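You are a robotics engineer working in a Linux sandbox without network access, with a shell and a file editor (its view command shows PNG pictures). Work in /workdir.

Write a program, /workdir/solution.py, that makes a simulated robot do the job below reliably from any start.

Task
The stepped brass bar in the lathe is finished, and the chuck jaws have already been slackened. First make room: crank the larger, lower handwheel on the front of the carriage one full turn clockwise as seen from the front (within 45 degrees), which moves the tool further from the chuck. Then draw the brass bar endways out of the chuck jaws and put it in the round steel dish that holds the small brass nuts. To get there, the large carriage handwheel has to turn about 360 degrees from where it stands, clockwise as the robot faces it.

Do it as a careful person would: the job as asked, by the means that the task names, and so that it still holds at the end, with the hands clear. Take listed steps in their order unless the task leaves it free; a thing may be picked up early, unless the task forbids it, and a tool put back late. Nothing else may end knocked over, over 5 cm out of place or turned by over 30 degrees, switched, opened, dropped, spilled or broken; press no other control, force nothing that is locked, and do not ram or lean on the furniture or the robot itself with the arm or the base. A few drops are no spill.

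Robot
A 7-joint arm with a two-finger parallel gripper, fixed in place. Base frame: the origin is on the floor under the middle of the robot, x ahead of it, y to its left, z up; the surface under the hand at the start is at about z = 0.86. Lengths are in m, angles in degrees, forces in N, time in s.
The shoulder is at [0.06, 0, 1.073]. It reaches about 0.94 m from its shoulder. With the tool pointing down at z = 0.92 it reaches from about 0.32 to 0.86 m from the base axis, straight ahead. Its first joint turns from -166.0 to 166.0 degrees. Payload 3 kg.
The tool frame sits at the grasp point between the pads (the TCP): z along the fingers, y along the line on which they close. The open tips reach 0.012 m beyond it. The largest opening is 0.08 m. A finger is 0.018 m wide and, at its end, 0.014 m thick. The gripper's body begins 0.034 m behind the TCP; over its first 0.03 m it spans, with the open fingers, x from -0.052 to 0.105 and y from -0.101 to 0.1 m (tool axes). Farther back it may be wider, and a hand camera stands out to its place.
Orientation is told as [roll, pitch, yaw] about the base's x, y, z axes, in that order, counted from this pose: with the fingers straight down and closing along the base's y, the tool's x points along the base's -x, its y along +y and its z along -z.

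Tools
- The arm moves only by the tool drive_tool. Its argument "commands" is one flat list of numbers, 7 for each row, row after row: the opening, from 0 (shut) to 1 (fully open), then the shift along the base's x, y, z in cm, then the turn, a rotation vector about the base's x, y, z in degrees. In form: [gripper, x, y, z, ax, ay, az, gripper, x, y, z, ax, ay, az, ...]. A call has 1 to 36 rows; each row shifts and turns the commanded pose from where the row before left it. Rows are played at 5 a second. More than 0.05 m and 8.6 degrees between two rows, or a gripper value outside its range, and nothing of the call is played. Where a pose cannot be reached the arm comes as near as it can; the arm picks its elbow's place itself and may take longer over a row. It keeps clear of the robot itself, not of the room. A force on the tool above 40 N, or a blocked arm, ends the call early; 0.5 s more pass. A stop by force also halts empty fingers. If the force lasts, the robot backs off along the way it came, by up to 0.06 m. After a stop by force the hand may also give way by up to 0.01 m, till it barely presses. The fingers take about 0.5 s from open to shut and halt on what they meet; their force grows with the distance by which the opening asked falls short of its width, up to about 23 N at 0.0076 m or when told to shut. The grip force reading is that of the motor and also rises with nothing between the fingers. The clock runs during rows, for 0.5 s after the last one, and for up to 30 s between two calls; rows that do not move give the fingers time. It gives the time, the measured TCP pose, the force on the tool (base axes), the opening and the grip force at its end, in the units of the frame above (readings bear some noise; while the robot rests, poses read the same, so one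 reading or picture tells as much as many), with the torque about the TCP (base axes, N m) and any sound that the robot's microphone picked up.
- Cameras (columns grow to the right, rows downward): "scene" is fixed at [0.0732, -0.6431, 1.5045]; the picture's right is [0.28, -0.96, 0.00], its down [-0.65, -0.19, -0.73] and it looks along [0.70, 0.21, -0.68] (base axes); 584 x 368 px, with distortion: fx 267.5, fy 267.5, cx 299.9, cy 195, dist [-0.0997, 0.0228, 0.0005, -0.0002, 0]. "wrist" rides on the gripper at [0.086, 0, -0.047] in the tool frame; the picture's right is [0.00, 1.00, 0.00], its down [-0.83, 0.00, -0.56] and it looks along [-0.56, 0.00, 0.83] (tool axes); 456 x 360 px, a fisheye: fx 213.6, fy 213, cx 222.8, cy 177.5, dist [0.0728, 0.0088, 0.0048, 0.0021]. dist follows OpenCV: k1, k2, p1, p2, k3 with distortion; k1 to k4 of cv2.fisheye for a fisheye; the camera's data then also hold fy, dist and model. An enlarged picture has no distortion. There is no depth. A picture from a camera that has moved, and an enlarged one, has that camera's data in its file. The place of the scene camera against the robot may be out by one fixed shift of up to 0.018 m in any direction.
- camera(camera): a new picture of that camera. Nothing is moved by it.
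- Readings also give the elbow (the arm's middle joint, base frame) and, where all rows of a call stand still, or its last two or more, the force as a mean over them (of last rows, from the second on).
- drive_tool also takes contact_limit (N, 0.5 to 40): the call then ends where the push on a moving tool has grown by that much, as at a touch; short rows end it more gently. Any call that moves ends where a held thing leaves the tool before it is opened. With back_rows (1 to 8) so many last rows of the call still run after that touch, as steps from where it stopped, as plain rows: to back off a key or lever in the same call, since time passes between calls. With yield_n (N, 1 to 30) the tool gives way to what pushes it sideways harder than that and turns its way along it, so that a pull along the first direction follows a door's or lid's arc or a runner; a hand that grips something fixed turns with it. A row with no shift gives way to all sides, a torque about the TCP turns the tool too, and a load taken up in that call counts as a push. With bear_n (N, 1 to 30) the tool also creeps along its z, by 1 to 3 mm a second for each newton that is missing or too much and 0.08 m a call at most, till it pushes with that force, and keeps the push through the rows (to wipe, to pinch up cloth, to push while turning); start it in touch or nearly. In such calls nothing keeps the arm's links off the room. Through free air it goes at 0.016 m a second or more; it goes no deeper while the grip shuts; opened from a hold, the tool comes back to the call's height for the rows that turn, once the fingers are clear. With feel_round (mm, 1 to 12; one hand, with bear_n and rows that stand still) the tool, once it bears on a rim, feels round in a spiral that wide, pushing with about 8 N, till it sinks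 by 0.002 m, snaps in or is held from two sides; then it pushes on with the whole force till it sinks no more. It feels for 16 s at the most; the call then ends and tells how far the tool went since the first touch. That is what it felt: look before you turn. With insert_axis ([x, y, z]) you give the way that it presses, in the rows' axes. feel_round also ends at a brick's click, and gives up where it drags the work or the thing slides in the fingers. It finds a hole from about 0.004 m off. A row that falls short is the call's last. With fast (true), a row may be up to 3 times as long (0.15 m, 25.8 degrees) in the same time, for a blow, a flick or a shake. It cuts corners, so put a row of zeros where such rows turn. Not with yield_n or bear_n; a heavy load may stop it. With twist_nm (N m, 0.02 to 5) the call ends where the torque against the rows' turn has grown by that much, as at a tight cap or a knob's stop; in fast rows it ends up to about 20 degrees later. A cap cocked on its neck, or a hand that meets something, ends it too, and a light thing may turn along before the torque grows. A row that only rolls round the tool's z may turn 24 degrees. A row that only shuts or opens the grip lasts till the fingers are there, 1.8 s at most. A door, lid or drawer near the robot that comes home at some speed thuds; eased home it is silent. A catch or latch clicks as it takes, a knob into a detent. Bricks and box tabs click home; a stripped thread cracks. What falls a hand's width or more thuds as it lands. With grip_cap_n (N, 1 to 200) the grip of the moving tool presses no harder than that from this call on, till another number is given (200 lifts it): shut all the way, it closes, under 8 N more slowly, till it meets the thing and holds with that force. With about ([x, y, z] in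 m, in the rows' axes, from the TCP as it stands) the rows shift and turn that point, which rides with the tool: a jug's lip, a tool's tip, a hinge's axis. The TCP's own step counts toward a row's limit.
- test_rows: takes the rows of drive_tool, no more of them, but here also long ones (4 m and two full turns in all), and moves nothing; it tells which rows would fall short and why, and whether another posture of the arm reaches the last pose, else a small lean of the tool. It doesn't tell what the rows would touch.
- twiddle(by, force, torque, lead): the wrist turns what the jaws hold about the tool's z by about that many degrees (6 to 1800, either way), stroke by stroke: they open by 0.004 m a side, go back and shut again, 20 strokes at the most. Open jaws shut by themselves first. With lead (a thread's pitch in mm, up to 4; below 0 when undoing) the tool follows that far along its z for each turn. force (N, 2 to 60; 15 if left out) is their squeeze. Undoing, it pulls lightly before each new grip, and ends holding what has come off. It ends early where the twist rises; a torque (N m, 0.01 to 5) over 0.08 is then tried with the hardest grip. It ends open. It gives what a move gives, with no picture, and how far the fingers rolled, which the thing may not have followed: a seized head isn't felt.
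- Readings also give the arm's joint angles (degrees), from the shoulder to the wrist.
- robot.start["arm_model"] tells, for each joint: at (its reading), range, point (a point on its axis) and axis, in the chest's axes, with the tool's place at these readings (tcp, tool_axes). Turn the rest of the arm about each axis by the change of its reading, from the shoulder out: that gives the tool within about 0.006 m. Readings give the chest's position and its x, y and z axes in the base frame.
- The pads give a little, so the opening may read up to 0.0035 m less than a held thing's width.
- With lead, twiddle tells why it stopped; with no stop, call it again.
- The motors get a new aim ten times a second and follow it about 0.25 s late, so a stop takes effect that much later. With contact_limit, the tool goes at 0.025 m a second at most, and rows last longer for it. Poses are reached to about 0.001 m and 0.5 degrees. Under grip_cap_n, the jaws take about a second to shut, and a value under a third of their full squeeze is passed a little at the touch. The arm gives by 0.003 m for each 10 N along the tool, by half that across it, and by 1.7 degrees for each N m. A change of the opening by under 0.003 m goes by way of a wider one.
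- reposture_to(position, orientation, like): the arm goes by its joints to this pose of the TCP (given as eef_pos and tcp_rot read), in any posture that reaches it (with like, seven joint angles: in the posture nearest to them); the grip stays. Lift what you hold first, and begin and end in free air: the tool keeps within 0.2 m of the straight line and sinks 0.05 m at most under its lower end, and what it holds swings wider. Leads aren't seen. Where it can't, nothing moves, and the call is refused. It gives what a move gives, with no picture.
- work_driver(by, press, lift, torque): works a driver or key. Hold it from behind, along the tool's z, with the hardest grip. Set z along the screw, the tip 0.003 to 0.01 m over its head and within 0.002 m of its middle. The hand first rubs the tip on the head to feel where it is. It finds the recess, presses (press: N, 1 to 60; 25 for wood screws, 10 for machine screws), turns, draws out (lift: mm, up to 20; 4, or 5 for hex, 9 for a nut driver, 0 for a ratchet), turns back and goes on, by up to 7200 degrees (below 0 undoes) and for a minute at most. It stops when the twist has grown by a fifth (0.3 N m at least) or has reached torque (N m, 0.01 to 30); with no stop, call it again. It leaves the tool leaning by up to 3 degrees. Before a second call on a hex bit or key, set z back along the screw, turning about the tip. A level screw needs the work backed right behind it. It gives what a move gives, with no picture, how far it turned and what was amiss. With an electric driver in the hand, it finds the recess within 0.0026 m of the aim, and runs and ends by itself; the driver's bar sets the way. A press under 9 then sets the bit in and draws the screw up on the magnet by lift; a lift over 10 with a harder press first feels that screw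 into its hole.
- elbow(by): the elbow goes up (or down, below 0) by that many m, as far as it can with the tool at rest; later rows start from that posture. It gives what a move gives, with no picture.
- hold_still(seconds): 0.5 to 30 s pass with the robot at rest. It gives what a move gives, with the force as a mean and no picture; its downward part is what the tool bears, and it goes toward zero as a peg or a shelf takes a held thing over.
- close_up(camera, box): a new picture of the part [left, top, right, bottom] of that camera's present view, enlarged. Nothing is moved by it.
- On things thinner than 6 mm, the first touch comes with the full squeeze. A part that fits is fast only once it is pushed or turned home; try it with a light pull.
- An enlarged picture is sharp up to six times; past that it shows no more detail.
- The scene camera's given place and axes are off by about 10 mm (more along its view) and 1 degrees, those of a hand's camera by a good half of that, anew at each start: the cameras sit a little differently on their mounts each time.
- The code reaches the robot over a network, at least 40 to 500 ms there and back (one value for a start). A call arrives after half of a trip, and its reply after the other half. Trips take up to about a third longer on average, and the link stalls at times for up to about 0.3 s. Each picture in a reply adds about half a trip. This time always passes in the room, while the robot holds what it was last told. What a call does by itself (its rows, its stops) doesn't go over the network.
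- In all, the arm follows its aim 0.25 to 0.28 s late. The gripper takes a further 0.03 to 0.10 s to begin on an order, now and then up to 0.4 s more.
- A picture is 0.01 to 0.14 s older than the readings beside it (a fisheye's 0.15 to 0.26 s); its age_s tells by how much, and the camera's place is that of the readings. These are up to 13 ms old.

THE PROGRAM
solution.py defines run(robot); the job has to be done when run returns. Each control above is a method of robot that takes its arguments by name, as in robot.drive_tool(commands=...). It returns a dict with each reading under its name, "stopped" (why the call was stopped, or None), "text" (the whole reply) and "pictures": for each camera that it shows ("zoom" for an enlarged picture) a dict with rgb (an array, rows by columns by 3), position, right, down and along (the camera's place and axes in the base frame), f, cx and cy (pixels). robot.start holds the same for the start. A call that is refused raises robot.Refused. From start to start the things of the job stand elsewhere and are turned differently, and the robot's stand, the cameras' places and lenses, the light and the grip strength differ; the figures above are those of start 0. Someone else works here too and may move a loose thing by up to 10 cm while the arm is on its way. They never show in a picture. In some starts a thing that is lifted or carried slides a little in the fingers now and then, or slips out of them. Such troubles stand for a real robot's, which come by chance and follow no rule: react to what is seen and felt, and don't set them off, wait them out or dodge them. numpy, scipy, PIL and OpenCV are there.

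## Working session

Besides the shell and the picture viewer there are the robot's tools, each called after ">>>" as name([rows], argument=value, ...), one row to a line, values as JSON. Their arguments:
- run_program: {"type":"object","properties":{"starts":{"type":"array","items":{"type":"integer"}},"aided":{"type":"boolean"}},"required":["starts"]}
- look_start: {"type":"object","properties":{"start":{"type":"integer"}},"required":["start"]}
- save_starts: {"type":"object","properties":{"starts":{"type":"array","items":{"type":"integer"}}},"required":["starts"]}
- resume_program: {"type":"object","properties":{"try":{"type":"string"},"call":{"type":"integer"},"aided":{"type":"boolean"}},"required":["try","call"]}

Start 0 reads:
time: 0.0
eef_pos: [0.4998, -0.0908, 1.27]
tcp_rot: [0.0, 0.0, 0.0]
force: [-0.6, -0.4, -0.4]
ft_torque: [-0.04, 0.0, -0.02]
gripper_width: 0.0799
grasp_force: 0.0
joint angles: [-7.7, -18.8, -3.2, 109.4, -1.0, 89.4, -10.8]
elbow: [0.0357, -0.0022, 1.3997]
chest position: [-0.0001, -0.0001, 1.0731]
chest axes: [[1.0, 0.0004, 0.0], [-0.0004, 1.0, 0.0], [0.0, 0.0, 1.0]]
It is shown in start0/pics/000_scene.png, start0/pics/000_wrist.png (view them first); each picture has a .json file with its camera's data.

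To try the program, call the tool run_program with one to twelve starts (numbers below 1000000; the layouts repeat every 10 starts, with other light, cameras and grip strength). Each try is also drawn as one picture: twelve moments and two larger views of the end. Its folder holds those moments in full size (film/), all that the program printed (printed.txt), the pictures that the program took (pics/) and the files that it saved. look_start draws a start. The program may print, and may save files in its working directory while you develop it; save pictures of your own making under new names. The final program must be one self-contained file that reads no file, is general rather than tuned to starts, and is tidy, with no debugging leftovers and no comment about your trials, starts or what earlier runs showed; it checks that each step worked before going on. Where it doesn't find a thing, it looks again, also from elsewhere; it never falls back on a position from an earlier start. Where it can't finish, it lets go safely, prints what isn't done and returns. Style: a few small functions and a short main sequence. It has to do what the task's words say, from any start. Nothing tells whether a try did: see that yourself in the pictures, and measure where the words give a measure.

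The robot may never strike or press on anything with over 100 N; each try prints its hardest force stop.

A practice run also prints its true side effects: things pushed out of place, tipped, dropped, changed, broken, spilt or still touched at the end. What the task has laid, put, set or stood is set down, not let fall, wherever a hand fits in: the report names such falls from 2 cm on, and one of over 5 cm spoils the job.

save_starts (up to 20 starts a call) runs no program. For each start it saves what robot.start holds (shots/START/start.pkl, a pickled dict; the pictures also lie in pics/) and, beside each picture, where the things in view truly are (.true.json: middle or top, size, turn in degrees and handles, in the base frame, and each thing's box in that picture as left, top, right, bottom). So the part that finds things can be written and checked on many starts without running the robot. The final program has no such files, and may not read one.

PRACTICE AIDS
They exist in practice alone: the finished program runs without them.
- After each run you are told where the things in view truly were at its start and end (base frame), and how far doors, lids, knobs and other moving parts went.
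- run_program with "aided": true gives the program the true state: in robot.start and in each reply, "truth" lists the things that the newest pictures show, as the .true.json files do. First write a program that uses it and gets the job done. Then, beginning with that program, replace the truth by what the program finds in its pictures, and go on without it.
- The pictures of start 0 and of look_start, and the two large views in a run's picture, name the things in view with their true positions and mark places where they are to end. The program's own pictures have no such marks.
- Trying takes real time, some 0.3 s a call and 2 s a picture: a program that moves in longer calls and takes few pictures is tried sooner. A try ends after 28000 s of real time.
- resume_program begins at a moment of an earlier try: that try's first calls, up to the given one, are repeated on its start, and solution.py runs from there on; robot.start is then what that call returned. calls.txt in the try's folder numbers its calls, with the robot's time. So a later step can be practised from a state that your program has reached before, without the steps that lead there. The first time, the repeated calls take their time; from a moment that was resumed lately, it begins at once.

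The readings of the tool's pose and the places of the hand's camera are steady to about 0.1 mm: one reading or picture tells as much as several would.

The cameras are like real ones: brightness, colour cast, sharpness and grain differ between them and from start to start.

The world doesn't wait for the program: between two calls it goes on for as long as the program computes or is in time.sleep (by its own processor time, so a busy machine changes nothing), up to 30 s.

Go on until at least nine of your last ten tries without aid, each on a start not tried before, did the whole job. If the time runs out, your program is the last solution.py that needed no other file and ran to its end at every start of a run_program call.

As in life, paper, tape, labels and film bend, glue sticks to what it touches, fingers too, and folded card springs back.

```bash
cd /workdir; ls -laR . | head -50; cat start0/pics/*.json
```

```text
.:
total 16
drwxr-xr-x  4 agent agent 4096 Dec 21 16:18 .
drwxr-xr-x 22 root  root  4096 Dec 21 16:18 ..
drwxr-xr-x  2 agent agent 4096 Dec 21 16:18 pics
drwxr-xr-x  3 agent agent 4096 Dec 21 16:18 start0

./pics:
total 8
drwxr-xr-x 2 agent agent 4096 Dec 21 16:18 .
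drwxr-xr-x 4 agent agent 4096 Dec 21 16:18 ..

./start0:
total 12
drwxr-xr-x 3 agent agent 4096 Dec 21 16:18 .
drwxr-xr-x 4 agent agent 4096 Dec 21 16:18 ..
drwxr-xr-x 2 agent agent 4096 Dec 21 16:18 pics

./start0/pics:
total 540
drwxr-xr-x 2 agent agent   4096 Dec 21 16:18 .
drwxr-xr-x 3 agent agent   4096 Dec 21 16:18 ..
-rw-r--r-- 1 agent agent    277 Jan  1  1970 000_scene.json
-rw-r--r-- 1 agent agent 298221 Jan  1  1970 000_scene.png
-rw-r--r-- 1 agent agent    271 Jan  1  1970 000_wrist.json
-rw-r--r-- 1 agent agent 234393 Jan  1  1970 000_wrist.png
{"position": [0.0732, -0.6431, 1.5045], "right": [0.2845, -0.9587, 0.0], "down": [-0.6521, -0.1935, -0.733], "along": [0.7027, 0.2086, -0.6802], "f": 267.5, "cx": 299.9, "cy": 195.0, "fy": 267.5, "dist": [-0.0997, 0.0228, 0.0005, -0.0002, 0], "model": "radial", "age_s": 0.041}{"position": [0.4137, -0.0923, 1.3159], "right": [-0.0009, 1.0, 0.0003], "down": [0.8272, 0.0006, 0.5619], "along": [0.5619, 0.0008, -0.8272], "f": 213.6, "cx": 222.8, "cy": 177.5, "fy": 213.0, "dist": [0.0728, 0.0088, 0.0048, 0.0021], "model": "fisheye", "age_s": 0.224}
```

View /workdir/start0/pics/000_scene.png

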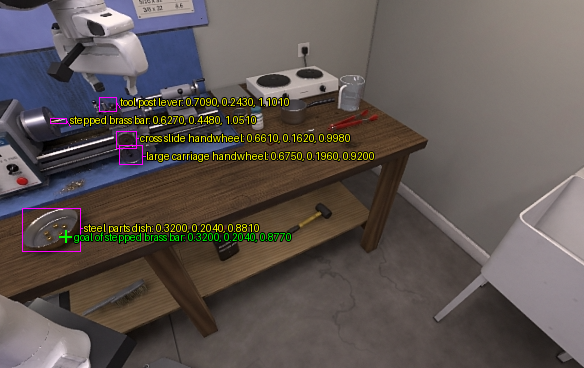

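View /workdir/start0/pics/000_wrist.png

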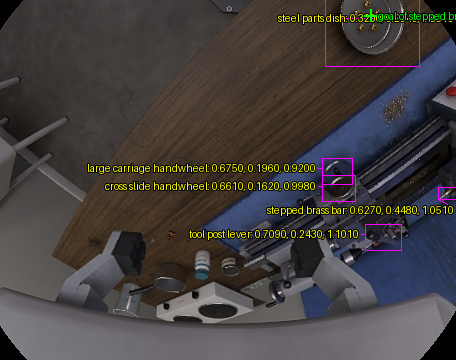

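>>> save_starts(starts=[0,1,2,3,4,5,6,7,8,9,10,11,12,13,14,15,16,17,18,19])

```text
shots/0: start.pkl, pics/000_scene.true.json, pics/000_wrist.true.json
shots/1: start.pkl, pics/000_scene.true.json, pics/000_wrist.true.json
shots/2: start.pkl, pics/000_scene.true.json, pics/000_wrist.true.json
shots/3: start.pkl, pics/000_scene.true.json, pics/000_wrist.true.json
shots/4: start.pkl, pics/000_scene.true.json, pics/000_wrist.true.json
shots/5: start.pkl, pics/000_scene.true.json, pics/000_wrist.true.json
shots/6: start.pkl, pics/000_scene.true.json, pics/000_wrist.true.json
shots/7: start.pkl, pics/000_scene.true.json, pics/000_wrist.true.json
shots/8: start.pkl, pics/000_scene.true.json, pics/000_wrist.true.json
shots/9: start.pkl, pics/000_scene.true.json, pics/000_wrist.true.json
shots/10: start.pkl, pics/000_scene.true.json, pics/000_wrist.true.json
shots/11: start.pkl, pics/000_scene.true.json, pics/000_wrist.true.json
shots/12: start.pkl, pics/000_scene.true.json, pics/000_wrist.true.json
shots/13: start.pkl, pics/000_scene.true.json, pics/000_wrist.true.json
shots/14: start.pkl, pics/000_scene.true.json, pics/000_wrist.true.json
shots/15: start.pkl, pics/000_scene.true.json, pics/000_wrist.true.json
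shots/16: start.pkl, pics/000_scene.true.json, pics/000_wrist.true.json
shots/17: start.pkl, pics/000_scene.true.json, pics/000_wrist.true.json
shots/18: start.pkl, pics/000_scene.true.json, pics/000_wrist.true.json
shots/19: start.pkl, pics/000_scene.true.json, pics/000_wrist.true.json
```

```bash
cd /workdir; ls -R shots | head -30; cat shots/0/pics/*.true.json; nproc; free -g; python -c "import cv2,scipy,numpy,sys;print(cv2.__version__,scipy.__version__,numpy.__version__,sys.version)"; pip list 2>/dev/null
```

```text
shots:
0
1
10
11
12
13
14
15
16
17
18
19
2
3
4
5
6
7
8
9

shots/0:
pics
start.pkl

shots/0/pics:
000_scene.json
000_scene.png
000_scene.true.json
{"time_s": 0.0, "things": [{"name": "large carriage handwheel", "centre": [0.675, 0.196, 0.92], "handles": [[0.659, 0.18, 0.952]], "moves": "turns", "axis": [0.71, 0.71, 0.0], "pivot": [0.689, 0.21, 0.918], "now": 1890.0, "shut_open": [0.0, 360.0], "box": [119, 145, 142, 164]}, {"name": "stepped brass bar", "centre": [0.627, 0.448, 1.051], "size": [0.008, 0.009, 0.08], "yaw": 45.0, "tilt": 90, "foot_top_z": [1.046, 1.055], "box": [50, 118, 66, 123]}, {"name": "steel parts dish", "centre": [0.32, 0.204, 0.881], "size": [0.15, 0.146, 0.042], "yaw": -168.0, "tilt": 0, "foot_top_z": [0.86, 0.902], "box": [22, 208, 80, 251]}, {"name": "cross slide handwheel", "centre": [0.661, 0.162, 0.998], "handles": [[0.664, 0.132, 0.998]], "moves": "turns", "axis": [0.71, 0.71, 0.0], "pivot": [0.674, 0.177, 0.998], "now": 0.0, "shut_open": [0.0, 360.0], "box": [116, 131, 136, 148]}, {"name": "tool post lever", "centre": [0.709, 0.243, 1.101], "handles": [[0.689, 0.194, 1.11]], "moves": "turns", "axis": [0.0, 0.0, 1.0], "pivot": [0.724, 0.28, 1.072], "now": 0.0, "shut_open": [0.0, 90.0], "box": [99, 97, 116, 111]}]}{"time_s": 0.0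, "things": [{"name": "large carriage handwheel", "centre": [0.675, 0.196, 0.92], "handles": [[0.659, 0.18, 0.952]], "moves": "turns", "axis": [0.71, 0.71, 0.0], "pivot": [0.689, 0.21, 0.918], "now": 1890.0, "shut_open": [0.0, 360.0], "box": [322, 158, 352, 184]}, {"name": "stepped brass bar", "centre": [0.627, 0.448, 1.051], "size": [0.008, 0.009, 0.08], "yaw": 45.0, "tilt": 90, "foot_top_z": [1.046, 1.055], "box": [438, 187, 456, 199]}, {"name": "steel parts dish", "centre": [0.32, 0.204, 0.881], "size": [0.15, 0.146, 0.042], "yaw": -168.0, "tilt": 0, "foot_top_z": [0.86, 0.902], "box": [325, -35, 419, 66]}, {"name": "cross slide handwheel", "centre": [0.661, 0.162, 0.998], "handles": [[0.664, 0.132, 0.998]], "moves": "turns", "axis": [0.71, 0.71, 0.0], "pivot": [0.674, 0.177, 0.998], "now": 0.0, "shut_open": [0.0, 360.0], "box": [322, 175, 355, 201]}, {"name": "tool post lever", "centre": [0.709, 0.243, 1.101], "handles": [[0.689, 0.194, 1.11]], "moves": "turns", "axis": [0.0, 0.0, 1.0], "pivot": [0.724, 0.28, 1.072], "now": 0.0, "shut_open": [0.0, 90.0], "box": [365, 224, 401, 250]}]}2
               total        used        free      shared  buff/cache   available
Mem:               3           0           3           0           0           3
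Swap:              0           0           0
4.12.0 1.16.1 2.3.5 3.13.15 (main, Aug  5 2026, 12:25:43) [GCC 15.3.0]
```

```bash
cd /workdir; cat > dump.py <<'E'
import json,pickle,glob,sys
import numpy as np
for s in range(20):
    st=pickle.load(open(f'shots/{s}/start.pkl','rb'))
    T={}
    for c in('scene','wrist'):
        for t in json.load(open(f'shots/{s}/pics/000_{c}.true.json'))['things']:
            T.setdefault(t['name'],t)
    print(s,st['eef_pos'],st['tcp_rot'],'cam',st['pictures']['scene']['position'],st['pictures']['scene']['along'],st['pictures']['scene']['f'],st['pictures']['scene']['rgb'].shape,st['pictures']['wrist']['rgb'].shape,st['pictures']['wrist']['f'])
    if s<11:
      for n,t in T.items():
        print('    ',{k:v for k,v in t.items() if k not in('box','moves','shut_open')})
st=pickle.load(open(f'shots/0/start.pkl','rb'))
for k,v in st.items():
    if k!='pictures':print(k,v)
for k,v in st['pictures'].items(): print(k,{a:b for a,b in v.items() if a!='rgb'})
E
python dump.py
```

```text
0 [0.4998, -0.0908, 1.27] [0.0, 0.0, 0.0] cam [ 0.0732 -0.6431  1.5045] [ 0.7027  0.2086 -0.6802] 267.5 (368, 584, 3) (360, 456, 3) 213.6
     {'name': 'large carriage handwheel', 'centre': [0.675, 0.196, 0.92], 'handles': [[0.659, 0.18, 0.952]], 'axis': [0.71, 0.71, 0.0], 'pivot': [0.689, 0.21, 0.918], 'now': 1890.0}
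     {'name': 'stepped brass bar', 'centre': [0.627, 0.448, 1.051], 'size': [0.008, 0.009, 0.08], 'yaw': 45.0, 'tilt': 90, 'foot_top_z': [1.046, 1.055]}
     {'name': 'steel parts dish', 'centre': [0.32, 0.204, 0.881], 'size': [0.15, 0.146, 0.042], 'yaw': -168.0, 'tilt': 0, 'foot_top_z': [0.86, 0.902]}
     {'name': 'cross slide handwheel', 'centre': [0.661, 0.162, 0.998], 'handles': [[0.664, 0.132, 0.998]], 'axis': [0.71, 0.71, 0.0], 'pivot': [0.674, 0.177, 0.998], 'now': 0.0}
     {'name': 'tool post lever', 'centre': [0.709, 0.243, 1.101], 'handles': [[0.689, 0.194, 1.11]], 'axis': [0.0, 0.0, 1.0], 'pivot': [0.724, 0.28, 1.072], 'now': 0.0}
1 [0.5246, -0.0198, 1.2693] [0.0, 0.0, 0.1] cam [ 0.2107 -0.4686  1.5219] [-0.2796  0.9476 -0.1543] 232.2 (368, 584, 3) (360, 456, 3) 213.6
     {'name': 'large carriage handwheel', 'centre': [0.64, 0.232, 0.92], 'handles': [[0.624, 0.216, 0.952]], 'axis': [0.71, 0.71, 0.0], 'pivot': [0.654, 0.245, 0.918], 'now': 1890.0}
     {'name': 'stepped brass bar', 'centre': [0.591, 0.483, 1.051], 'size': [0.008, 0.009, 0.08], 'yaw': 45.0, 'tilt': 90, 'foot_top_z': [1.046, 1.055]}
     {'name': 'steel parts dish', 'centre': [0.163, 0.33, 0.881], 'size': [0.15, 0.146, 0.042], 'yaw': 40.0, 'tilt': 0, 'foot_top_z': [0.86, 0.902]}
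     {'name': 'cross slide handwheel', 'centre': [0.626, 0.197, 0.998], 'handles': [[0.628, 0.168, 0.998]], 'axis': [0.71, 0.71, 0.0], 'pivot': [0.639, 0.212, 0.998], 'now': 0.0}
     {'name': 'tool post lever', 'centre': [0.673, 0.278, 1.101], 'handles': [[0.654, 0.23, 1.11]], 'axis': [0.0, 0.0, 1.0], 'pivot': [0.688, 0.316, 1.072], 'now': 0.0}
     {'name': 'small top slide handwheel', 'centre': [0.781, 0.203, 1.033], 'handles': [[0.792, 0.192, 1.047]], 'axis': [-0.71, 0.71, 0.0], 'pivot': [0.767, 0.217, 1.032], 'now': 0.0}
     {'name': 'top slide', 'centre': [0.703, 0.282, 1.038], 'axis': [0.71, -0.71, 0.0], 'now': -0.0}
     {'name': 'feed lever', 'centre': [0.704, 0.172, 0.93], 'handles': [[0.715, 0.145, 0.937]], 'axis': [0.71, 0.71, 0.0], 'pivot': [0.7, 0.199, 0.924], 'now': 0.0}
     {'name': 'swarf-covered tool holder', 'centre': [0.67, 0.335, 1.073], 'size': [0.033, 0.093, 0.074], 'yaw': -45.0, 'tilt': 0, 'foot_top_z': [1.036, 1.11]}
     {'name': 'tailstock clamp lever', 'centre': [0.879, 0.123, 1.043], 'handles': [[0.868, 0.112, 1.079]], 'axis': [0.71, 0.71, 0.0], 'pivot': [0.894, 0.138, 1.01], 'now': 0.0}
     {'name': 'cross slide', 'centre': [0.718, 0.286, 1.004], 'axis': [0.71, 0.71, 0.0], 'now': 0.0}
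2 [0.3635, -0.116, 1.2232] [0.0, 0.0, 0.1] cam [0.0666 0.4893 1.6605] [ 0.5038 -0.3236 -0.8009] 340.4 (368, 584, 3) (360, 456, 3) 213.6
     {'name': 'large carriage handwheel', 'centre': [0.64, 0.232, 0.92], 'handles': [[0.624, 0.216, 0.952]], 'axis': [0.71, 0.71, 0.0], 'pivot': [0.654, 0.245, 0.918], 'now': 1890.0}
     {'name': 'stepped brass bar', 'centre': [0.591, 0.483, 1.051], 'size': [0.008, 0.009, 0.08], 'yaw': 45.0, 'tilt': 90, 'foot_top_z': [1.046, 1.055]}
     {'name': 'steel parts dish', 'centre': [0.295, 0.218, 0.881], 'size': [0.15, 0.146, 0.042], 'yaw': -35.0, 'tilt': 0, 'foot_top_z': [0.86, 0.902]}
3 [0.501, 0.1016, 1.285] [0.0, 0.0, 0.0] cam [ 0.4204 -0.6339  1.6665] [ 0.6155  0.4866 -0.6199] 263.1 (368, 584, 3) (360, 456, 3) 213.6
     {'name': 'large carriage handwheel', 'centre': [0.616, -0.289, 0.92], 'handles': [[0.594, -0.289, 0.952]], 'axis': [1.0, 0.0, 0.0], 'pivot': [0.636, -0.289, 0.918], 'now': 1890.0}
     {'name': 'stepped brass bar', 'centre': [0.76, -0.077, 1.051], 'size': [0.008, 0.009, 0.08], 'yaw': 0.0, 'tilt': 90, 'foot_top_z': [1.046, 1.055]}
     {'name': 'steel parts dish', 'centre': [0.448, 0.032, 0.881], 'size': [0.15, 0.146, 0.042], 'yaw': -24.0, 'tilt': 0, 'foot_top_z': [0.86, 0.902]}
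     {'name': 'black rubber mat', 'centre': [0.766, 0.101, 1.127], 'size': [0.158, 0.172, 0.003], 'yaw': -90.0, 'tilt': 0, 'foot_top_z': [1.126, 1.129]}
     {'name': 'speed dial', 'centre': [0.623, 0.142, 0.987], 'handles': [[0.618, 0.142, 0.987]], 'axis': [1.0, 0.0, 0.0], 'pivot': [0.632, 0.142, 0.987], 'now': 40.0}
     {'name': 'direction switch', 'centre': [0.622, 0.065, 0.985], 'handles': [[0.617, 0.066, 0.984]], 'axis': [1.0, 0.0, 0.0], 'pivot': [0.632, 0.066, 0.984], 'now': 45.0}
     {'name': 'lathe chuck', 'centre': [0.759, -0.038, 1.052], 'handles': [[0.719, -0.043, 1.091]], 'axis': [0.0, -1.0, 0.0], 'pivot': [0.76, -0.043, 1.052], 'now': -0.0}
     {'name': 'red stop button', 'centre': [0.623, 0.068, 0.932], 'handles': [[0.617, 0.068, 0.932]], 'axis': [1.0, 0.0, 0.0], 'now': -0.0}
     {'name': 'green start button', 'centre': [0.624, 0.148, 0.932], 'handles': [[0.617, 0.148, 0.932]], 'axis': [1.0, 0.0, 0.0], 'now': -0.0}
     {'name': 'chuck jaw', 'centre': [0.738, -0.075, 1.045], 'axis': [-0.96, 0.0, -0.28], 'now': 0.0008}
     {'name': 'belt door', 'centre': [0.764, 0.241, 1.015], 'handles': [[0.69, 0.262, 1.062]], 'axis': [0.0, 0.0, -1.0], 'pivot': [0.865, 0.244, 1.052], 'now': 0.0}
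     {'name': 'spare union nut', 'centre': [0.435, 0.054, 0.878], 'size': [0.013, 0.015, 0.009], 'yaw': 22.0, 'tilt': 0, 'foot_top_z': [0.874, 0.883]}
4 [0.2347, 0.5083, 1.2098] [0.0, 0.0, 0.0] cam [ 0.3931 -0.6205  1.5137] [-0.2082  0.8926 -0.3999] 308.0 (368, 584, 3) (360, 456, 3) 213.6
     {'name': 'large carriage handwheel', 'centre': [0.569, 0.302, 0.92], 'handles': [[0.553, 0.286, 0.952]], 'axis': [0.71, 0.71, 0.0], 'pivot': [0.583, 0.316, 0.918], 'now': 1890.0}
     {'name': 'steel parts dish', 'centre': [0.242, 0.255, 0.881], 'size': [0.15, 0.146, 0.042], 'yaw': -143.0, 'tilt': 0, 'foot_top_z': [0.86, 0.902]}
     {'name': 'direction switch', 'centre': [0.323, 0.557, 0.985], 'handles': [[0.319, 0.554, 0.984]], 'axis': [0.71, 0.71, 0.0], 'pivot': [0.329, 0.564, 0.984], 'now': 45.0}
     {'name': 'speed dial', 'centre': [0.269, 0.612, 0.987], 'handles': [[0.266, 0.608, 0.987]], 'axis': [0.71, 0.71, 0.0], 'pivot': [0.275, 0.618, 0.987], 'now': 40.0}
     {'name': 'black rubber mat', 'centre': [0.399, 0.684, 1.127], 'size': [0.158, 0.172, 0.003], 'yaw': -45.0, 'tilt': 0, 'foot_top_z': [1.126, 1.129]}
     {'name': 'red stop button', 'centre': [0.321, 0.559, 0.932], 'handles': [[0.317, 0.555, 0.932]], 'axis': [0.71, 0.71, 0.0], 'now': -0.0}
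     {'name': 'green start button', 'centre': [0.265, 0.617, 0.932], 'handles': [[0.26, 0.611, 0.932]], 'axis': [0.71, 0.71, 0.0], 'now': -0.0}
     {'name': 'lathe chuck', 'centre': [0.493, 0.581, 1.052], 'handles': [[0.468, 0.549, 1.091]], 'axis': [0.71, -0.71, 0.0], 'pivot': [0.497, 0.578, 1.052], 'now': -0.0}
     {'name': 'chuck jaw', 'centre': [0.503, 0.54, 1.045], 'axis': [-0.68, -0.68, -0.28], 'now': 0.0008}
     {'name': 'belt door', 'centre': [0.299, 0.782, 1.015], 'handles': [[0.231, 0.744, 1.062]], 'axis': [0.0, 0.0, -1.0], 'pivot': [0.368, 0.855, 1.052], 'now': 0.0}
     {'name': 'red isolator switch', 'centre': [0.068, 0.696, 0.93], 'handles': [[0.067, 0.697, 0.936]], 'axis': [0.0, 0.0, -1.0], 'pivot': [0.067, 0.697, 0.921], 'now': 90.0}
     {'name': 'spare union nut', 'centre': [0.25, 0.28, 0.878], 'size': [0.013, 0.015, 0.009], 'yaw': -74.0, 'tilt': 0, 'foot_top_z': [0.874, 0.883]}
     {'name': 'swarf-covered tool holder', 'centre': [0.599, 0.406, 1.073], 'size': [0.033, 0.093, 0.074], 'yaw': -45.0, 'tilt': 0, 'foot_top_z': [1.036, 1.11]}
     {'name': 'tool post lever', 'centre': [0.603, 0.349, 1.101], 'handles': [[0.583, 0.3, 1.11]], 'axis': [0.0, 0.0, 1.0], 'pivot': [0.617, 0.386, 1.072], 'now': 0.0}
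5 [0.0333, 0.3893, 1.2366] [0.0, 0.0, 0.0] cam [ 0.4018 -0.6219  1.5096] [ 0.0539  0.8492 -0.5253] 312.3 (368, 584, 3) (360, 456, 3) 213.6
     {'name': 'large carriage handwheel', 'centre': [0.569, 0.302, 0.92], 'handles': [[0.553, 0.286, 0.952]], 'axis': [0.71, 0.71, 0.0], 'pivot': [0.583, 0.316, 0.918], 'now': 1890.0}
     {'name': 'steel parts dish', 'centre': [0.193, 0.404, 0.881], 'size': [0.15, 0.146, 0.042], 'yaw': -135.0, 'tilt': 0, 'foot_top_z': [0.86, 0.902]}
     {'name': 'speed dial', 'centre': [0.269, 0.612, 0.987], 'handles': [[0.266, 0.608, 0.987]], 'axis': [0.71, 0.71, 0.0], 'pivot': [0.275, 0.618, 0.987], 'now': 40.0}
     {'name': 'direction switch', 'centre': [0.323, 0.557, 0.985], 'handles': [[0.319, 0.554, 0.984]], 'axis': [0.71, 0.71, 0.0], 'pivot': [0.329, 0.564, 0.984], 'now': 45.0}
     {'name': 'red isolator switch', 'centre': [0.068, 0.696, 0.93], 'handles': [[0.067, 0.697, 0.936]], 'axis': [0.0, 0.0, -1.0], 'pivot': [0.067, 0.697, 0.921], 'now': 90.0}
     {'name': 'green start button', 'centre': [0.265, 0.617, 0.932], 'handles': [[0.26, 0.611, 0.932]], 'axis': [0.71, 0.71, 0.0], 'now': -0.0}
6 [0.3359, -0.3937, 1.2881] [0.0, 0.0, 0.0] cam [ 0.3952 -0.6269  1.5038] [-0.1462  0.6982 -0.7008] 322.7 (368, 584, 3) (360, 456, 3) 213.6
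     {'name': 'large carriage handwheel', 'centre': [0.666, -0.289, 0.92], 'handles': [[0.644, -0.289, 0.952]], 'axis': [1.0, 0.0, 0.0], 'pivot': [0.686, -0.289, 0.918], 'now': 1890.0}
     {'name': 'stepped brass bar', 'centre': [0.81, -0.077, 1.051], 'size': [0.008, 0.009, 0.08], 'yaw': 0.0, 'tilt': 90, 'foot_top_z': [1.046, 1.055]}
     {'name': 'steel parts dish', 'centre': [0.385, 0.002, 0.881], 'size': [0.15, 0.146, 0.042], 'yaw': -20.0, 'tilt': 0, 'foot_top_z': [0.86, 0.902]}
     {'name': 'cross slide handwheel', 'centre': [0.632, -0.304, 0.998], 'handles': [[0.613, -0.326, 0.998]], 'axis': [1.0, 0.0, 0.0], 'pivot': [0.652, -0.302, 0.998], 'now': 0.0}
     {'name': 'tool post lever', 'centre': [0.723, -0.28, 1.101], 'handles': [[0.675, -0.301, 1.11]], 'axis': [0.0, 0.0, 1.0], 'pivot': [0.76, -0.264, 1.072], 'now': 0.0}
7 [0.412, 0.1177, 1.2068] [0.0, 0.0, 0.0] cam [ 0.2134 -0.6311  1.6607] [-0.1979  0.5719 -0.7961] 324.3 (368, 584, 3) (360, 456, 3) 213.6
     {'name': 'large carriage handwheel', 'centre': [0.676, 0.196, 0.92], 'handles': [[0.659, 0.18, 0.952]], 'axis': [0.71, 0.71, 0.0], 'pivot': [0.689, 0.21, 0.918], 'now': 1890.0}
     {'name': 'stepped brass bar', 'centre': [0.627, 0.447, 1.051], 'size': [0.008, 0.009, 0.08], 'yaw': 45.0, 'tilt': 90, 'foot_top_z': [1.046, 1.055]}
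     {'name': 'steel parts dish', 'centre': [0.215, 0.412, 0.881], 'size': [0.15, 0.146, 0.042], 'yaw': -165.0, 'tilt': 0, 'foot_top_z': [0.86, 0.902]}
     {'name': 'cross slide handwheel', 'centre': [0.662, 0.161, 0.998], 'handles': [[0.664, 0.132, 0.998]], 'axis': [0.71, 0.71, 0.0], 'pivot': [0.674, 0.176, 0.998], 'now': 0.0}
     {'name': 'tool post lever', 'centre': [0.709, 0.242, 1.101], 'handles': [[0.69, 0.194, 1.11]], 'axis': [0.0, 0.0, 1.0], 'pivot': [0.724, 0.28, 1.072], 'now': 0.0}
     {'name': 'swarf-covered tool holder', 'centre': [0.705, 0.3, 1.073], 'size': [0.033, 0.093, 0.074], 'yaw': -45.0, 'tilt': 0, 'foot_top_z': [1.036, 1.11]}
     {'name': 'top slide', 'centre': [0.739, 0.246, 1.038], 'axis': [0.71, -0.71, 0.0], 'now': -0.0}
     {'name': 'direction switch', 'centre': [0.429, 0.451, 0.985], 'handles': [[0.425, 0.448, 0.984]], 'axis': [0.71, 0.71, 0.0], 'pivot': [0.435, 0.458, 0.984], 'now': 45.0}
     {'name': 'chuck jaw', 'centre': [0.61, 0.433, 1.045], 'axis': [-0.68, -0.68, -0.28], 'now': 0.0008}
     {'name': 'cross slide', 'centre': [0.754, 0.251, 1.004], 'axis': [0.71, 0.71, 0.0], 'now': 0.0}
     {'name': 'feed lever', 'centre': [0.739, 0.137, 0.93], 'handles': [[0.75, 0.11, 0.937]], 'axis': [0.71, 0.71, 0.0], 'pivot': [0.736, 0.163, 0.924], 'now': 0.0}
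     {'name': 'lathe chuck', 'centre': [0.599, 0.475, 1.052], 'handles': [[0.574, 0.443, 1.091]], 'axis': [0.71, -0.71, 0.0], 'pivot': [0.603, 0.472, 1.052], 'now': -0.0}
     {'name': 'red stop button', 'centre': [0.427, 0.453, 0.932], 'handles': [[0.423, 0.449, 0.932]], 'axis': [0.71, 0.71, 0.0], 'now': -0.0}
     {'name': 'small top slide handwheel', 'centre': [0.817, 0.167, 1.033], 'handles': [[0.828, 0.157, 1.047]], 'axis': [-0.71, 0.71, 0.0], 'pivot': [0.803, 0.181, 1.032], 'now': 0.0}
     {'name': 'speed dial', 'centre': [0.375, 0.505, 0.987], 'handles': [[0.372, 0.502, 0.987]], 'axis': [0.71, 0.71, 0.0], 'pivot': [0.382, 0.512, 0.987], 'now': 40.0}
8 [0.1318, 0.4667, 1.3023] [0.0, 0.0, 0.0] cam [ 0.3882 -0.6205  1.6777] [-0.3583  0.8905 -0.2803] 322.9 (368, 584, 3) (360, 456, 3) 213.6
     {'name': 'large carriage handwheel', 'centre': [0.428, 0.514, 0.92], 'handles': [[0.412, 0.498, 0.952]], 'axis': [0.71, 0.71, 0.0], 'pivot': [0.442, 0.528, 0.918], 'now': 1890.0}
     {'name': 'stepped brass bar', 'centre': [0.379, 0.766, 1.051], 'size': [0.008, 0.009, 0.08], 'yaw': 45.0, 'tilt': 90, 'foot_top_z': [1.046, 1.055]}
     {'name': 'steel parts dish', 'centre': [0.15, 0.481, 0.881], 'size': [0.15, 0.146, 0.042], 'yaw': 69.0, 'tilt': 0, 'foot_top_z': [0.86, 0.902]}
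     {'name': 'tool post lever', 'centre': [0.461, 0.561, 1.101], 'handles': [[0.442, 0.512, 1.11]], 'axis': [0.0, 0.0, 1.0], 'pivot': [0.476, 0.598, 1.072], 'now': 0.0}
     {'name': 'cross slide handwheel', 'centre': [0.414, 0.48, 0.998], 'handles': [[0.416, 0.45, 0.998]], 'axis': [0.71, 0.71, 0.0], 'pivot': [0.427, 0.495, 0.998], 'now': 0.0}
     {'name': 'spare union nut', 'centre': [0.128, 0.466, 0.878], 'size': [0.013, 0.015, 0.009], 'yaw': 115.0, 'tilt': 0, 'foot_top_z': [0.874, 0.883]}
     {'name': 'swarf-covered tool holder', 'centre': [0.458, 0.618, 1.073], 'size': [0.033, 0.093, 0.074], 'yaw': -45.0, 'tilt': 0, 'foot_top_z': [1.036, 1.11]}
     {'name': 'direction switch', 'centre': [0.182, 0.769, 0.985], 'handles': [[0.177, 0.766, 0.984]], 'axis': [0.71, 0.71, 0.0], 'pivot': [0.188, 0.776, 0.984], 'now': 45.0}
     {'name': 'chuck jaw', 'centre': [0.362, 0.752, 1.045], 'axis': [-0.68, -0.68, -0.28], 'now': 0.0008}
9 [0.4973, -0.2344, 1.248] [0.0, 0.0, 0.0] cam [ 0.2312 -0.4857  1.4994] [ 0.3378  0.4341 -0.8351] 249.9 (368, 584, 3) (360, 456, 3) 213.6
     {'name': 'large carriage handwheel', 'centre': [0.373, -0.64, 0.92], 'handles': [[0.357, -0.624, 0.952]], 'axis': [0.71, -0.71, 0.0], 'pivot': [0.387, -0.654, 0.918], 'now': 1890.0}
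     {'name': 'stepped brass bar', 'centre': [0.624, -0.591, 1.051], 'size': [0.008, 0.009, 0.08], 'yaw': -45.0, 'tilt': 90, 'foot_top_z': [1.046, 1.055]}
     {'name': 'steel parts dish', 'centre': [0.519, -0.172, 0.881], 'size': [0.15, 0.146, 0.042], 'yaw': 12.0, 'tilt': 0, 'foot_top_z': [0.86, 0.902]}
     {'name': 'direction switch', 'centre': [0.628, -0.394, 0.985], 'handles': [[0.624, -0.389, 0.984]], 'axis': [0.71, -0.71, 0.0], 'pivot': [0.635, -0.4, 0.984], 'now': 45.0}
     {'name': 'speed dial', 'centre': [0.682, -0.34, 0.987], 'handles': [[0.679, -0.336, 0.987]], 'axis': [0.71, -0.71, 0.0], 'pivot': [0.689, -0.346, 0.987], 'now': 40.0}
     {'name': 'black rubber mat', 'centre': [0.755, -0.47, 1.127], 'size': [0.158, 0.172, 0.003], 'yaw': -135.0, 'tilt': 0, 'foot_top_z': [1.126, 1.129]}
     {'name': 'spare union nut', 'centre': [0.502, -0.192, 0.878], 'size': [0.013, 0.015, 0.009], 'yaw': 81.0, 'tilt': 0, 'foot_top_z': [0.874, 0.883]}
     {'name': 'red stop button', 'centre': [0.63, -0.392, 0.932], 'handles': [[0.626, -0.388, 0.932]], 'axis': [0.71, -0.71, 0.0], 'now': -0.0}
     {'name': 'green start button', 'centre': [0.687, -0.336, 0.932], 'handles': [[0.682, -0.331, 0.932]], 'axis': [0.71, -0.71, 0.0], 'now': -0.0}
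     {'name': 'chuck jaw', 'centre': [0.61, -0.574, 1.045], 'axis': [-0.68, 0.68, -0.28], 'now': 0.0008}
     {'name': 'lathe chuck', 'centre': [0.652, -0.563, 1.052], 'handles': [[0.62, -0.539, 1.091]], 'axis': [-0.71, -0.71, 0.0], 'pivot': [0.649, -0.568, 1.052], 'now': -0.0}
10 [0.4627, 0.2429, 1.2491] [0.0, 0.0, 0.0] cam [ 0.2197 -0.4745  1.5058] [-0.0077  0.7689 -0.6393] 332.6 (368, 584, 3) (360, 456, 3) 213.6
     {'name': 'large carriage handwheel', 'centre': [0.676, 0.196, 0.92], 'handles': [[0.659, 0.18, 0.952]], 'axis': [0.71, 0.71, 0.0], 'pivot': [0.689, 0.21, 0.918], 'now': 1890.0}
     {'name': 'stepped brass bar', 'centre': [0.627, 0.447, 1.051], 'size': [0.008, 0.009, 0.08], 'yaw': 45.0, 'tilt': 90, 'foot_top_z': [1.046, 1.055]}
     {'name': 'steel parts dish', 'centre': [0.32, 0.204, 0.881], 'size': [0.15, 0.146, 0.042], 'yaw': -168.0, 'tilt': 0, 'foot_top_z': [0.86, 0.902]}
     {'name': 'tool post lever', 'centre': [0.709, 0.242, 1.101], 'handles': [[0.69, 0.194, 1.11]], 'axis': [0.0, 0.0, 1.0], 'pivot': [0.724, 0.28, 1.072], 'now': 0.0}
     {'name': 'swarf-covered tool holder', 'centre': [0.705, 0.3, 1.073], 'size': [0.033, 0.093, 0.074], 'yaw': -45.0, 'tilt': 0, 'foot_top_z': [1.036, 1.11]}
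     {'name': 'chuck jaw', 'centre': [0.61, 0.433, 1.045], 'axis': [-0.68, -0.68, -0.28], 'now': 0.0008}
     {'name': 'cross slide handwheel', 'centre': [0.662, 0.161, 0.998], 'handles': [[0.664, 0.132, 0.998]], 'axis': [0.71, 0.71, 0.0], 'pivot': [0.674, 0.176, 0.998], 'now': 0.0}
     {'name': 'lathe chuck', 'centre': [0.599, 0.475, 1.052], 'handles': [[0.574, 0.443, 1.091]], 'axis': [0.71, -0.71, 0.0], 'pivot': [0.603, 0.472, 1.052], 'now': -0.0}
     {'name': 'direction switch', 'centre': [0.429, 0.451, 0.985], 'handles': [[0.425, 0.448, 0.984]], 'axis': [0.71, 0.71, 0.0], 'pivot': [0.435, 0.458, 0.984], 'now': 45.0}
     {'name': 'top slide', 'centre': [0.739, 0.246, 1.038], 'axis': [0.71, -0.71, 0.0], 'now': -0.0}
     {'name': 'black rubber mat', 'centre': [0.506, 0.578, 1.127], 'size': [0.158, 0.172, 0.003], 'yaw': -45.0, 'tilt': 0, 'foot_top_z': [1.126, 1.129]}
     {'name': 'speed dial', 'centre': [0.375, 0.505, 0.987], 'handles': [[0.372, 0.502, 0.987]], 'axis': [0.71, 0.71, 0.0], 'pivot': [0.382, 0.512, 0.987], 'now': 40.0}
     {'name': 'cross slide', 'centre': [0.754, 0.251, 1.004], 'axis': [0.71, 0.71, 0.0], 'now': 0.0}
     {'name': 'red stop button', 'centre': [0.427, 0.453, 0.932], 'handles': [[0.423, 0.449, 0.932]], 'axis': [0.71, 0.71, 0.0], 'now': -0.0}
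     {'name': 'spare union nut', 'centre': [0.337, 0.223, 0.878], 'size': [0.013, 0.015, 0.009], 'yaw': -99.0, 'tilt': 0, 'foot_top_z': [0.874, 0.883]}
11 [0.2035, 0.3284, 1.2314] [0.0, 0.0, 0.0] cam [ 0.3852 -0.6333  1.6626] [-0.4484  0.5037 -0.7384] 299.6 (368, 584, 3) (360, 456, 3) 213.6
12 [0.5491, -0.0286, 1.2344] [0.0, 0.0, 0.0] cam [ 0.0575 -0.4707  1.6736] [ 0.2254  0.8854 -0.4066] 262.1 (368, 584, 3) (360, 456, 3) 213.6
13 [0.4032, -0.0691, 1.2628] [0.0, 0.0, 0.0] cam [ 0.2222 -0.6259  1.5044] [ 0.0662  0.7258 -0.6847] 304.6 (368, 584, 3) (360, 456, 3) 213.6
14 [0.5353, 0.0281, 1.2175] [0.0, 0.0, 0.0] cam [ 0.399  -0.6193  1.5146] [-0.0292  0.9269 -0.3742] 316.2 (368, 584, 3) (360, 456, 3) 213.6
15 [0.5561, -0.0537, 1.3067] [0.0, 0.0, 0.0] cam [ 0.4064 -0.6189  1.5178] [ 0.1942  0.94   -0.2806] 340.2 (368, 584, 3) (360, 456, 3) 213.6
16 [0.2967, -0.2387, 1.2626] [0.0, 0.0, 0.0] cam [ 0.4041 -0.6272  1.6633] [ 0.125   0.6886 -0.7143] 285.5 (368, 584, 3) (360, 456, 3) 213.6
17 [0.3147, 0.3101, 1.2341] [0.0, 0.0, 0.0] cam [ 0.2135 -0.4733  1.6686] [-0.1974  0.8073 -0.5562] 299.1 (368, 584, 3) (360, 456, 3) 213.6
18 [0.457, 0.1366, 1.2998] [0.0, 0.0, 0.0] cam [ 0.2056 -0.4728  1.6747] [-0.4327  0.8212 -0.372 ] 266.8 (368, 584, 3) (360, 456, 3) 213.6
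19 [0.077, -0.4691, 1.275] [0.0, 0.0, 0.0] cam [0.3981 0.6195 1.5145] [-0.0596 -0.9239 -0.378 ] 271.8 (368, 584, 3) (360, 456, 3) 213.6
stopped None
text time: 0.0
eef_pos: [0.4998, -0.0908, 1.27]
tcp_rot: [0.0, 0.0, 0.0]
force: [-0.6, -0.4, -0.4]
ft_torque: [-0.04, 0.0, -0.02]
gripper_width: 0.0799
grasp_force: 0.0
joint angles: [-7.7, -18.8, -3.2, 109.4, -1.0, 89.4, -10.8]
elbow: [0.0357, -0.0022, 1.3997]
chest position: [-0.0001, -0.0001, 1.0731]
chest axes: [[1.0, 0.0004, 0.0], [-0.0004, 1.0, 0.0], [0.0, 0.0, 1.0]]
time 0.0
eef_pos [0.4998, -0.0908, 1.27]
tcp_rot [0.0, 0.0, 0.0]
force [-0.6, -0.4, -0.4]
ft_torque [-0.04, 0.0, -0.02]
gripper_width 0.0799
grasp_force 0.0
joint angles [-7.7, -18.8, -3.2, 109.4, -1.0, 89.4, -10.8]
elbow [0.0357, -0.0022, 1.3997]
chest position [-0.0001, -0.0001, 1.0731]
chest axes [[1.0, 0.0004, 0.0], [-0.0004, 1.0, 0.0], [0.0, 0.0, 1.0]]
arm_model {'at': [-7.74, -18.85, -3.19, 109.43, -1.03, 89.38, -10.77], 'range': [[-164.0, 164.0], [-99.0, 99.0], [-164.0, 164.0], [6.0, 174.0], [-164.0, 164.0], [-33.0, 179.0], [-209.0, 119.0]], 'point': [[0.06, 0.0, 0.0], [0.06, 0.0, 0.0], [-0.0411, 0.0138, 0.2991], [0.0355, -0.0013, 0.3257], [0.4133, -0.0746, 0.4041], [0.4133, -0.0746, 0.4041], [0.4998, -0.091, 0.2971]], 'axis': [[0.0, 0.0, 1.0], [0.1348, 0.9909, 0.0], [-0.3201, 0.0435, 0.9464], [0.1868, 0.9822, 0.018], [0.9824, -0.1866, -0.0106], [0.1866, 0.9824, 0.0001], [0.0001, 0.0, -1.0]], 'slides': [False, False, False, False, False, False, False], 'tcp': [0.4998, -0.091, 0.1971], 'tool_axes': [[-1.0, -0.0003, -0.0001], [-0.0003, 1.0, 0.0], [0.0001, 0.0, -1.0]]}
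scene {'position': array([ 0.0732, -0.6431,  1.5045]), 'right': array([ 0.2845, -0.9587,  0.    ]), 'down': array([-0.6521, -0.1935, -0.733 ]), 'along': array([ 0.7027,  0.2086, -0.6802]), 'f': 267.5, 'cx': 299.9, 'cy': 195.0, 'fy': 267.5, 'dist': array([-0.0997,  0.0228,  0.0005, -0.0002,  0.    ]), 'model': 'radial', 'age_s': 0.041}
wrist {'position': array([ 0.4137, -0.0923,  1.3159]), 'right': array([-9.e-04,  1.e+00,  3.e-04]), 'down': array([8.272e-01, 6.000e-04, 5.619e-01]), 'along': array([ 5.619e-01,  8.000e-04, -8.272e-01]), 'f': 213.6, 'cx': 222.8, 'cy': 177.5, 'fy': 213.0, 'dist': array([0.0728, 0.0088, 0.0048, 0.0021]), 'model': 'fisheye', 'age_s': 0.224}
```

```bash
cd /workdir; cat > mont.py <<'E'
import cv2,numpy as np,sys
def mont(files,out,cols,scale=1):
    ims=[cv2.imread(f) for f in files]
    ims=[cv2.resize(i,None,fx=scale,fy=scale,interpolation=cv2.INTER_CUBIC if scale>1 else cv2.INTER_AREA) for i in ims]
    h=max(i.shape[0] for i in ims);w=max(i.shape[1] for i in ims)
    rows=(len(ims)+cols-1)//cols
    M=np.zeros((rows*h,cols*w,3),np.uint8)
    for k,i in enumerate(ims):
        M[k//cols*h:k//cols*h+i.shape[0],k%cols*w:k%cols*w+i.shape[1]]=i
    cv2.imwrite(out,M)
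if __name__=='__main__':
    mont(sys.argv[4:],sys.argv[1],int(sys.argv[2]),float(sys.argv[3]))
E
python mont.py pics/m_scene.png 3 1 shots/{0..9}/pics/000_scene.png; python mont.py pics/m_wrist.png 4 1 shots/{0..9}/pics/000_wrist.png
```

```text
(no output)
```

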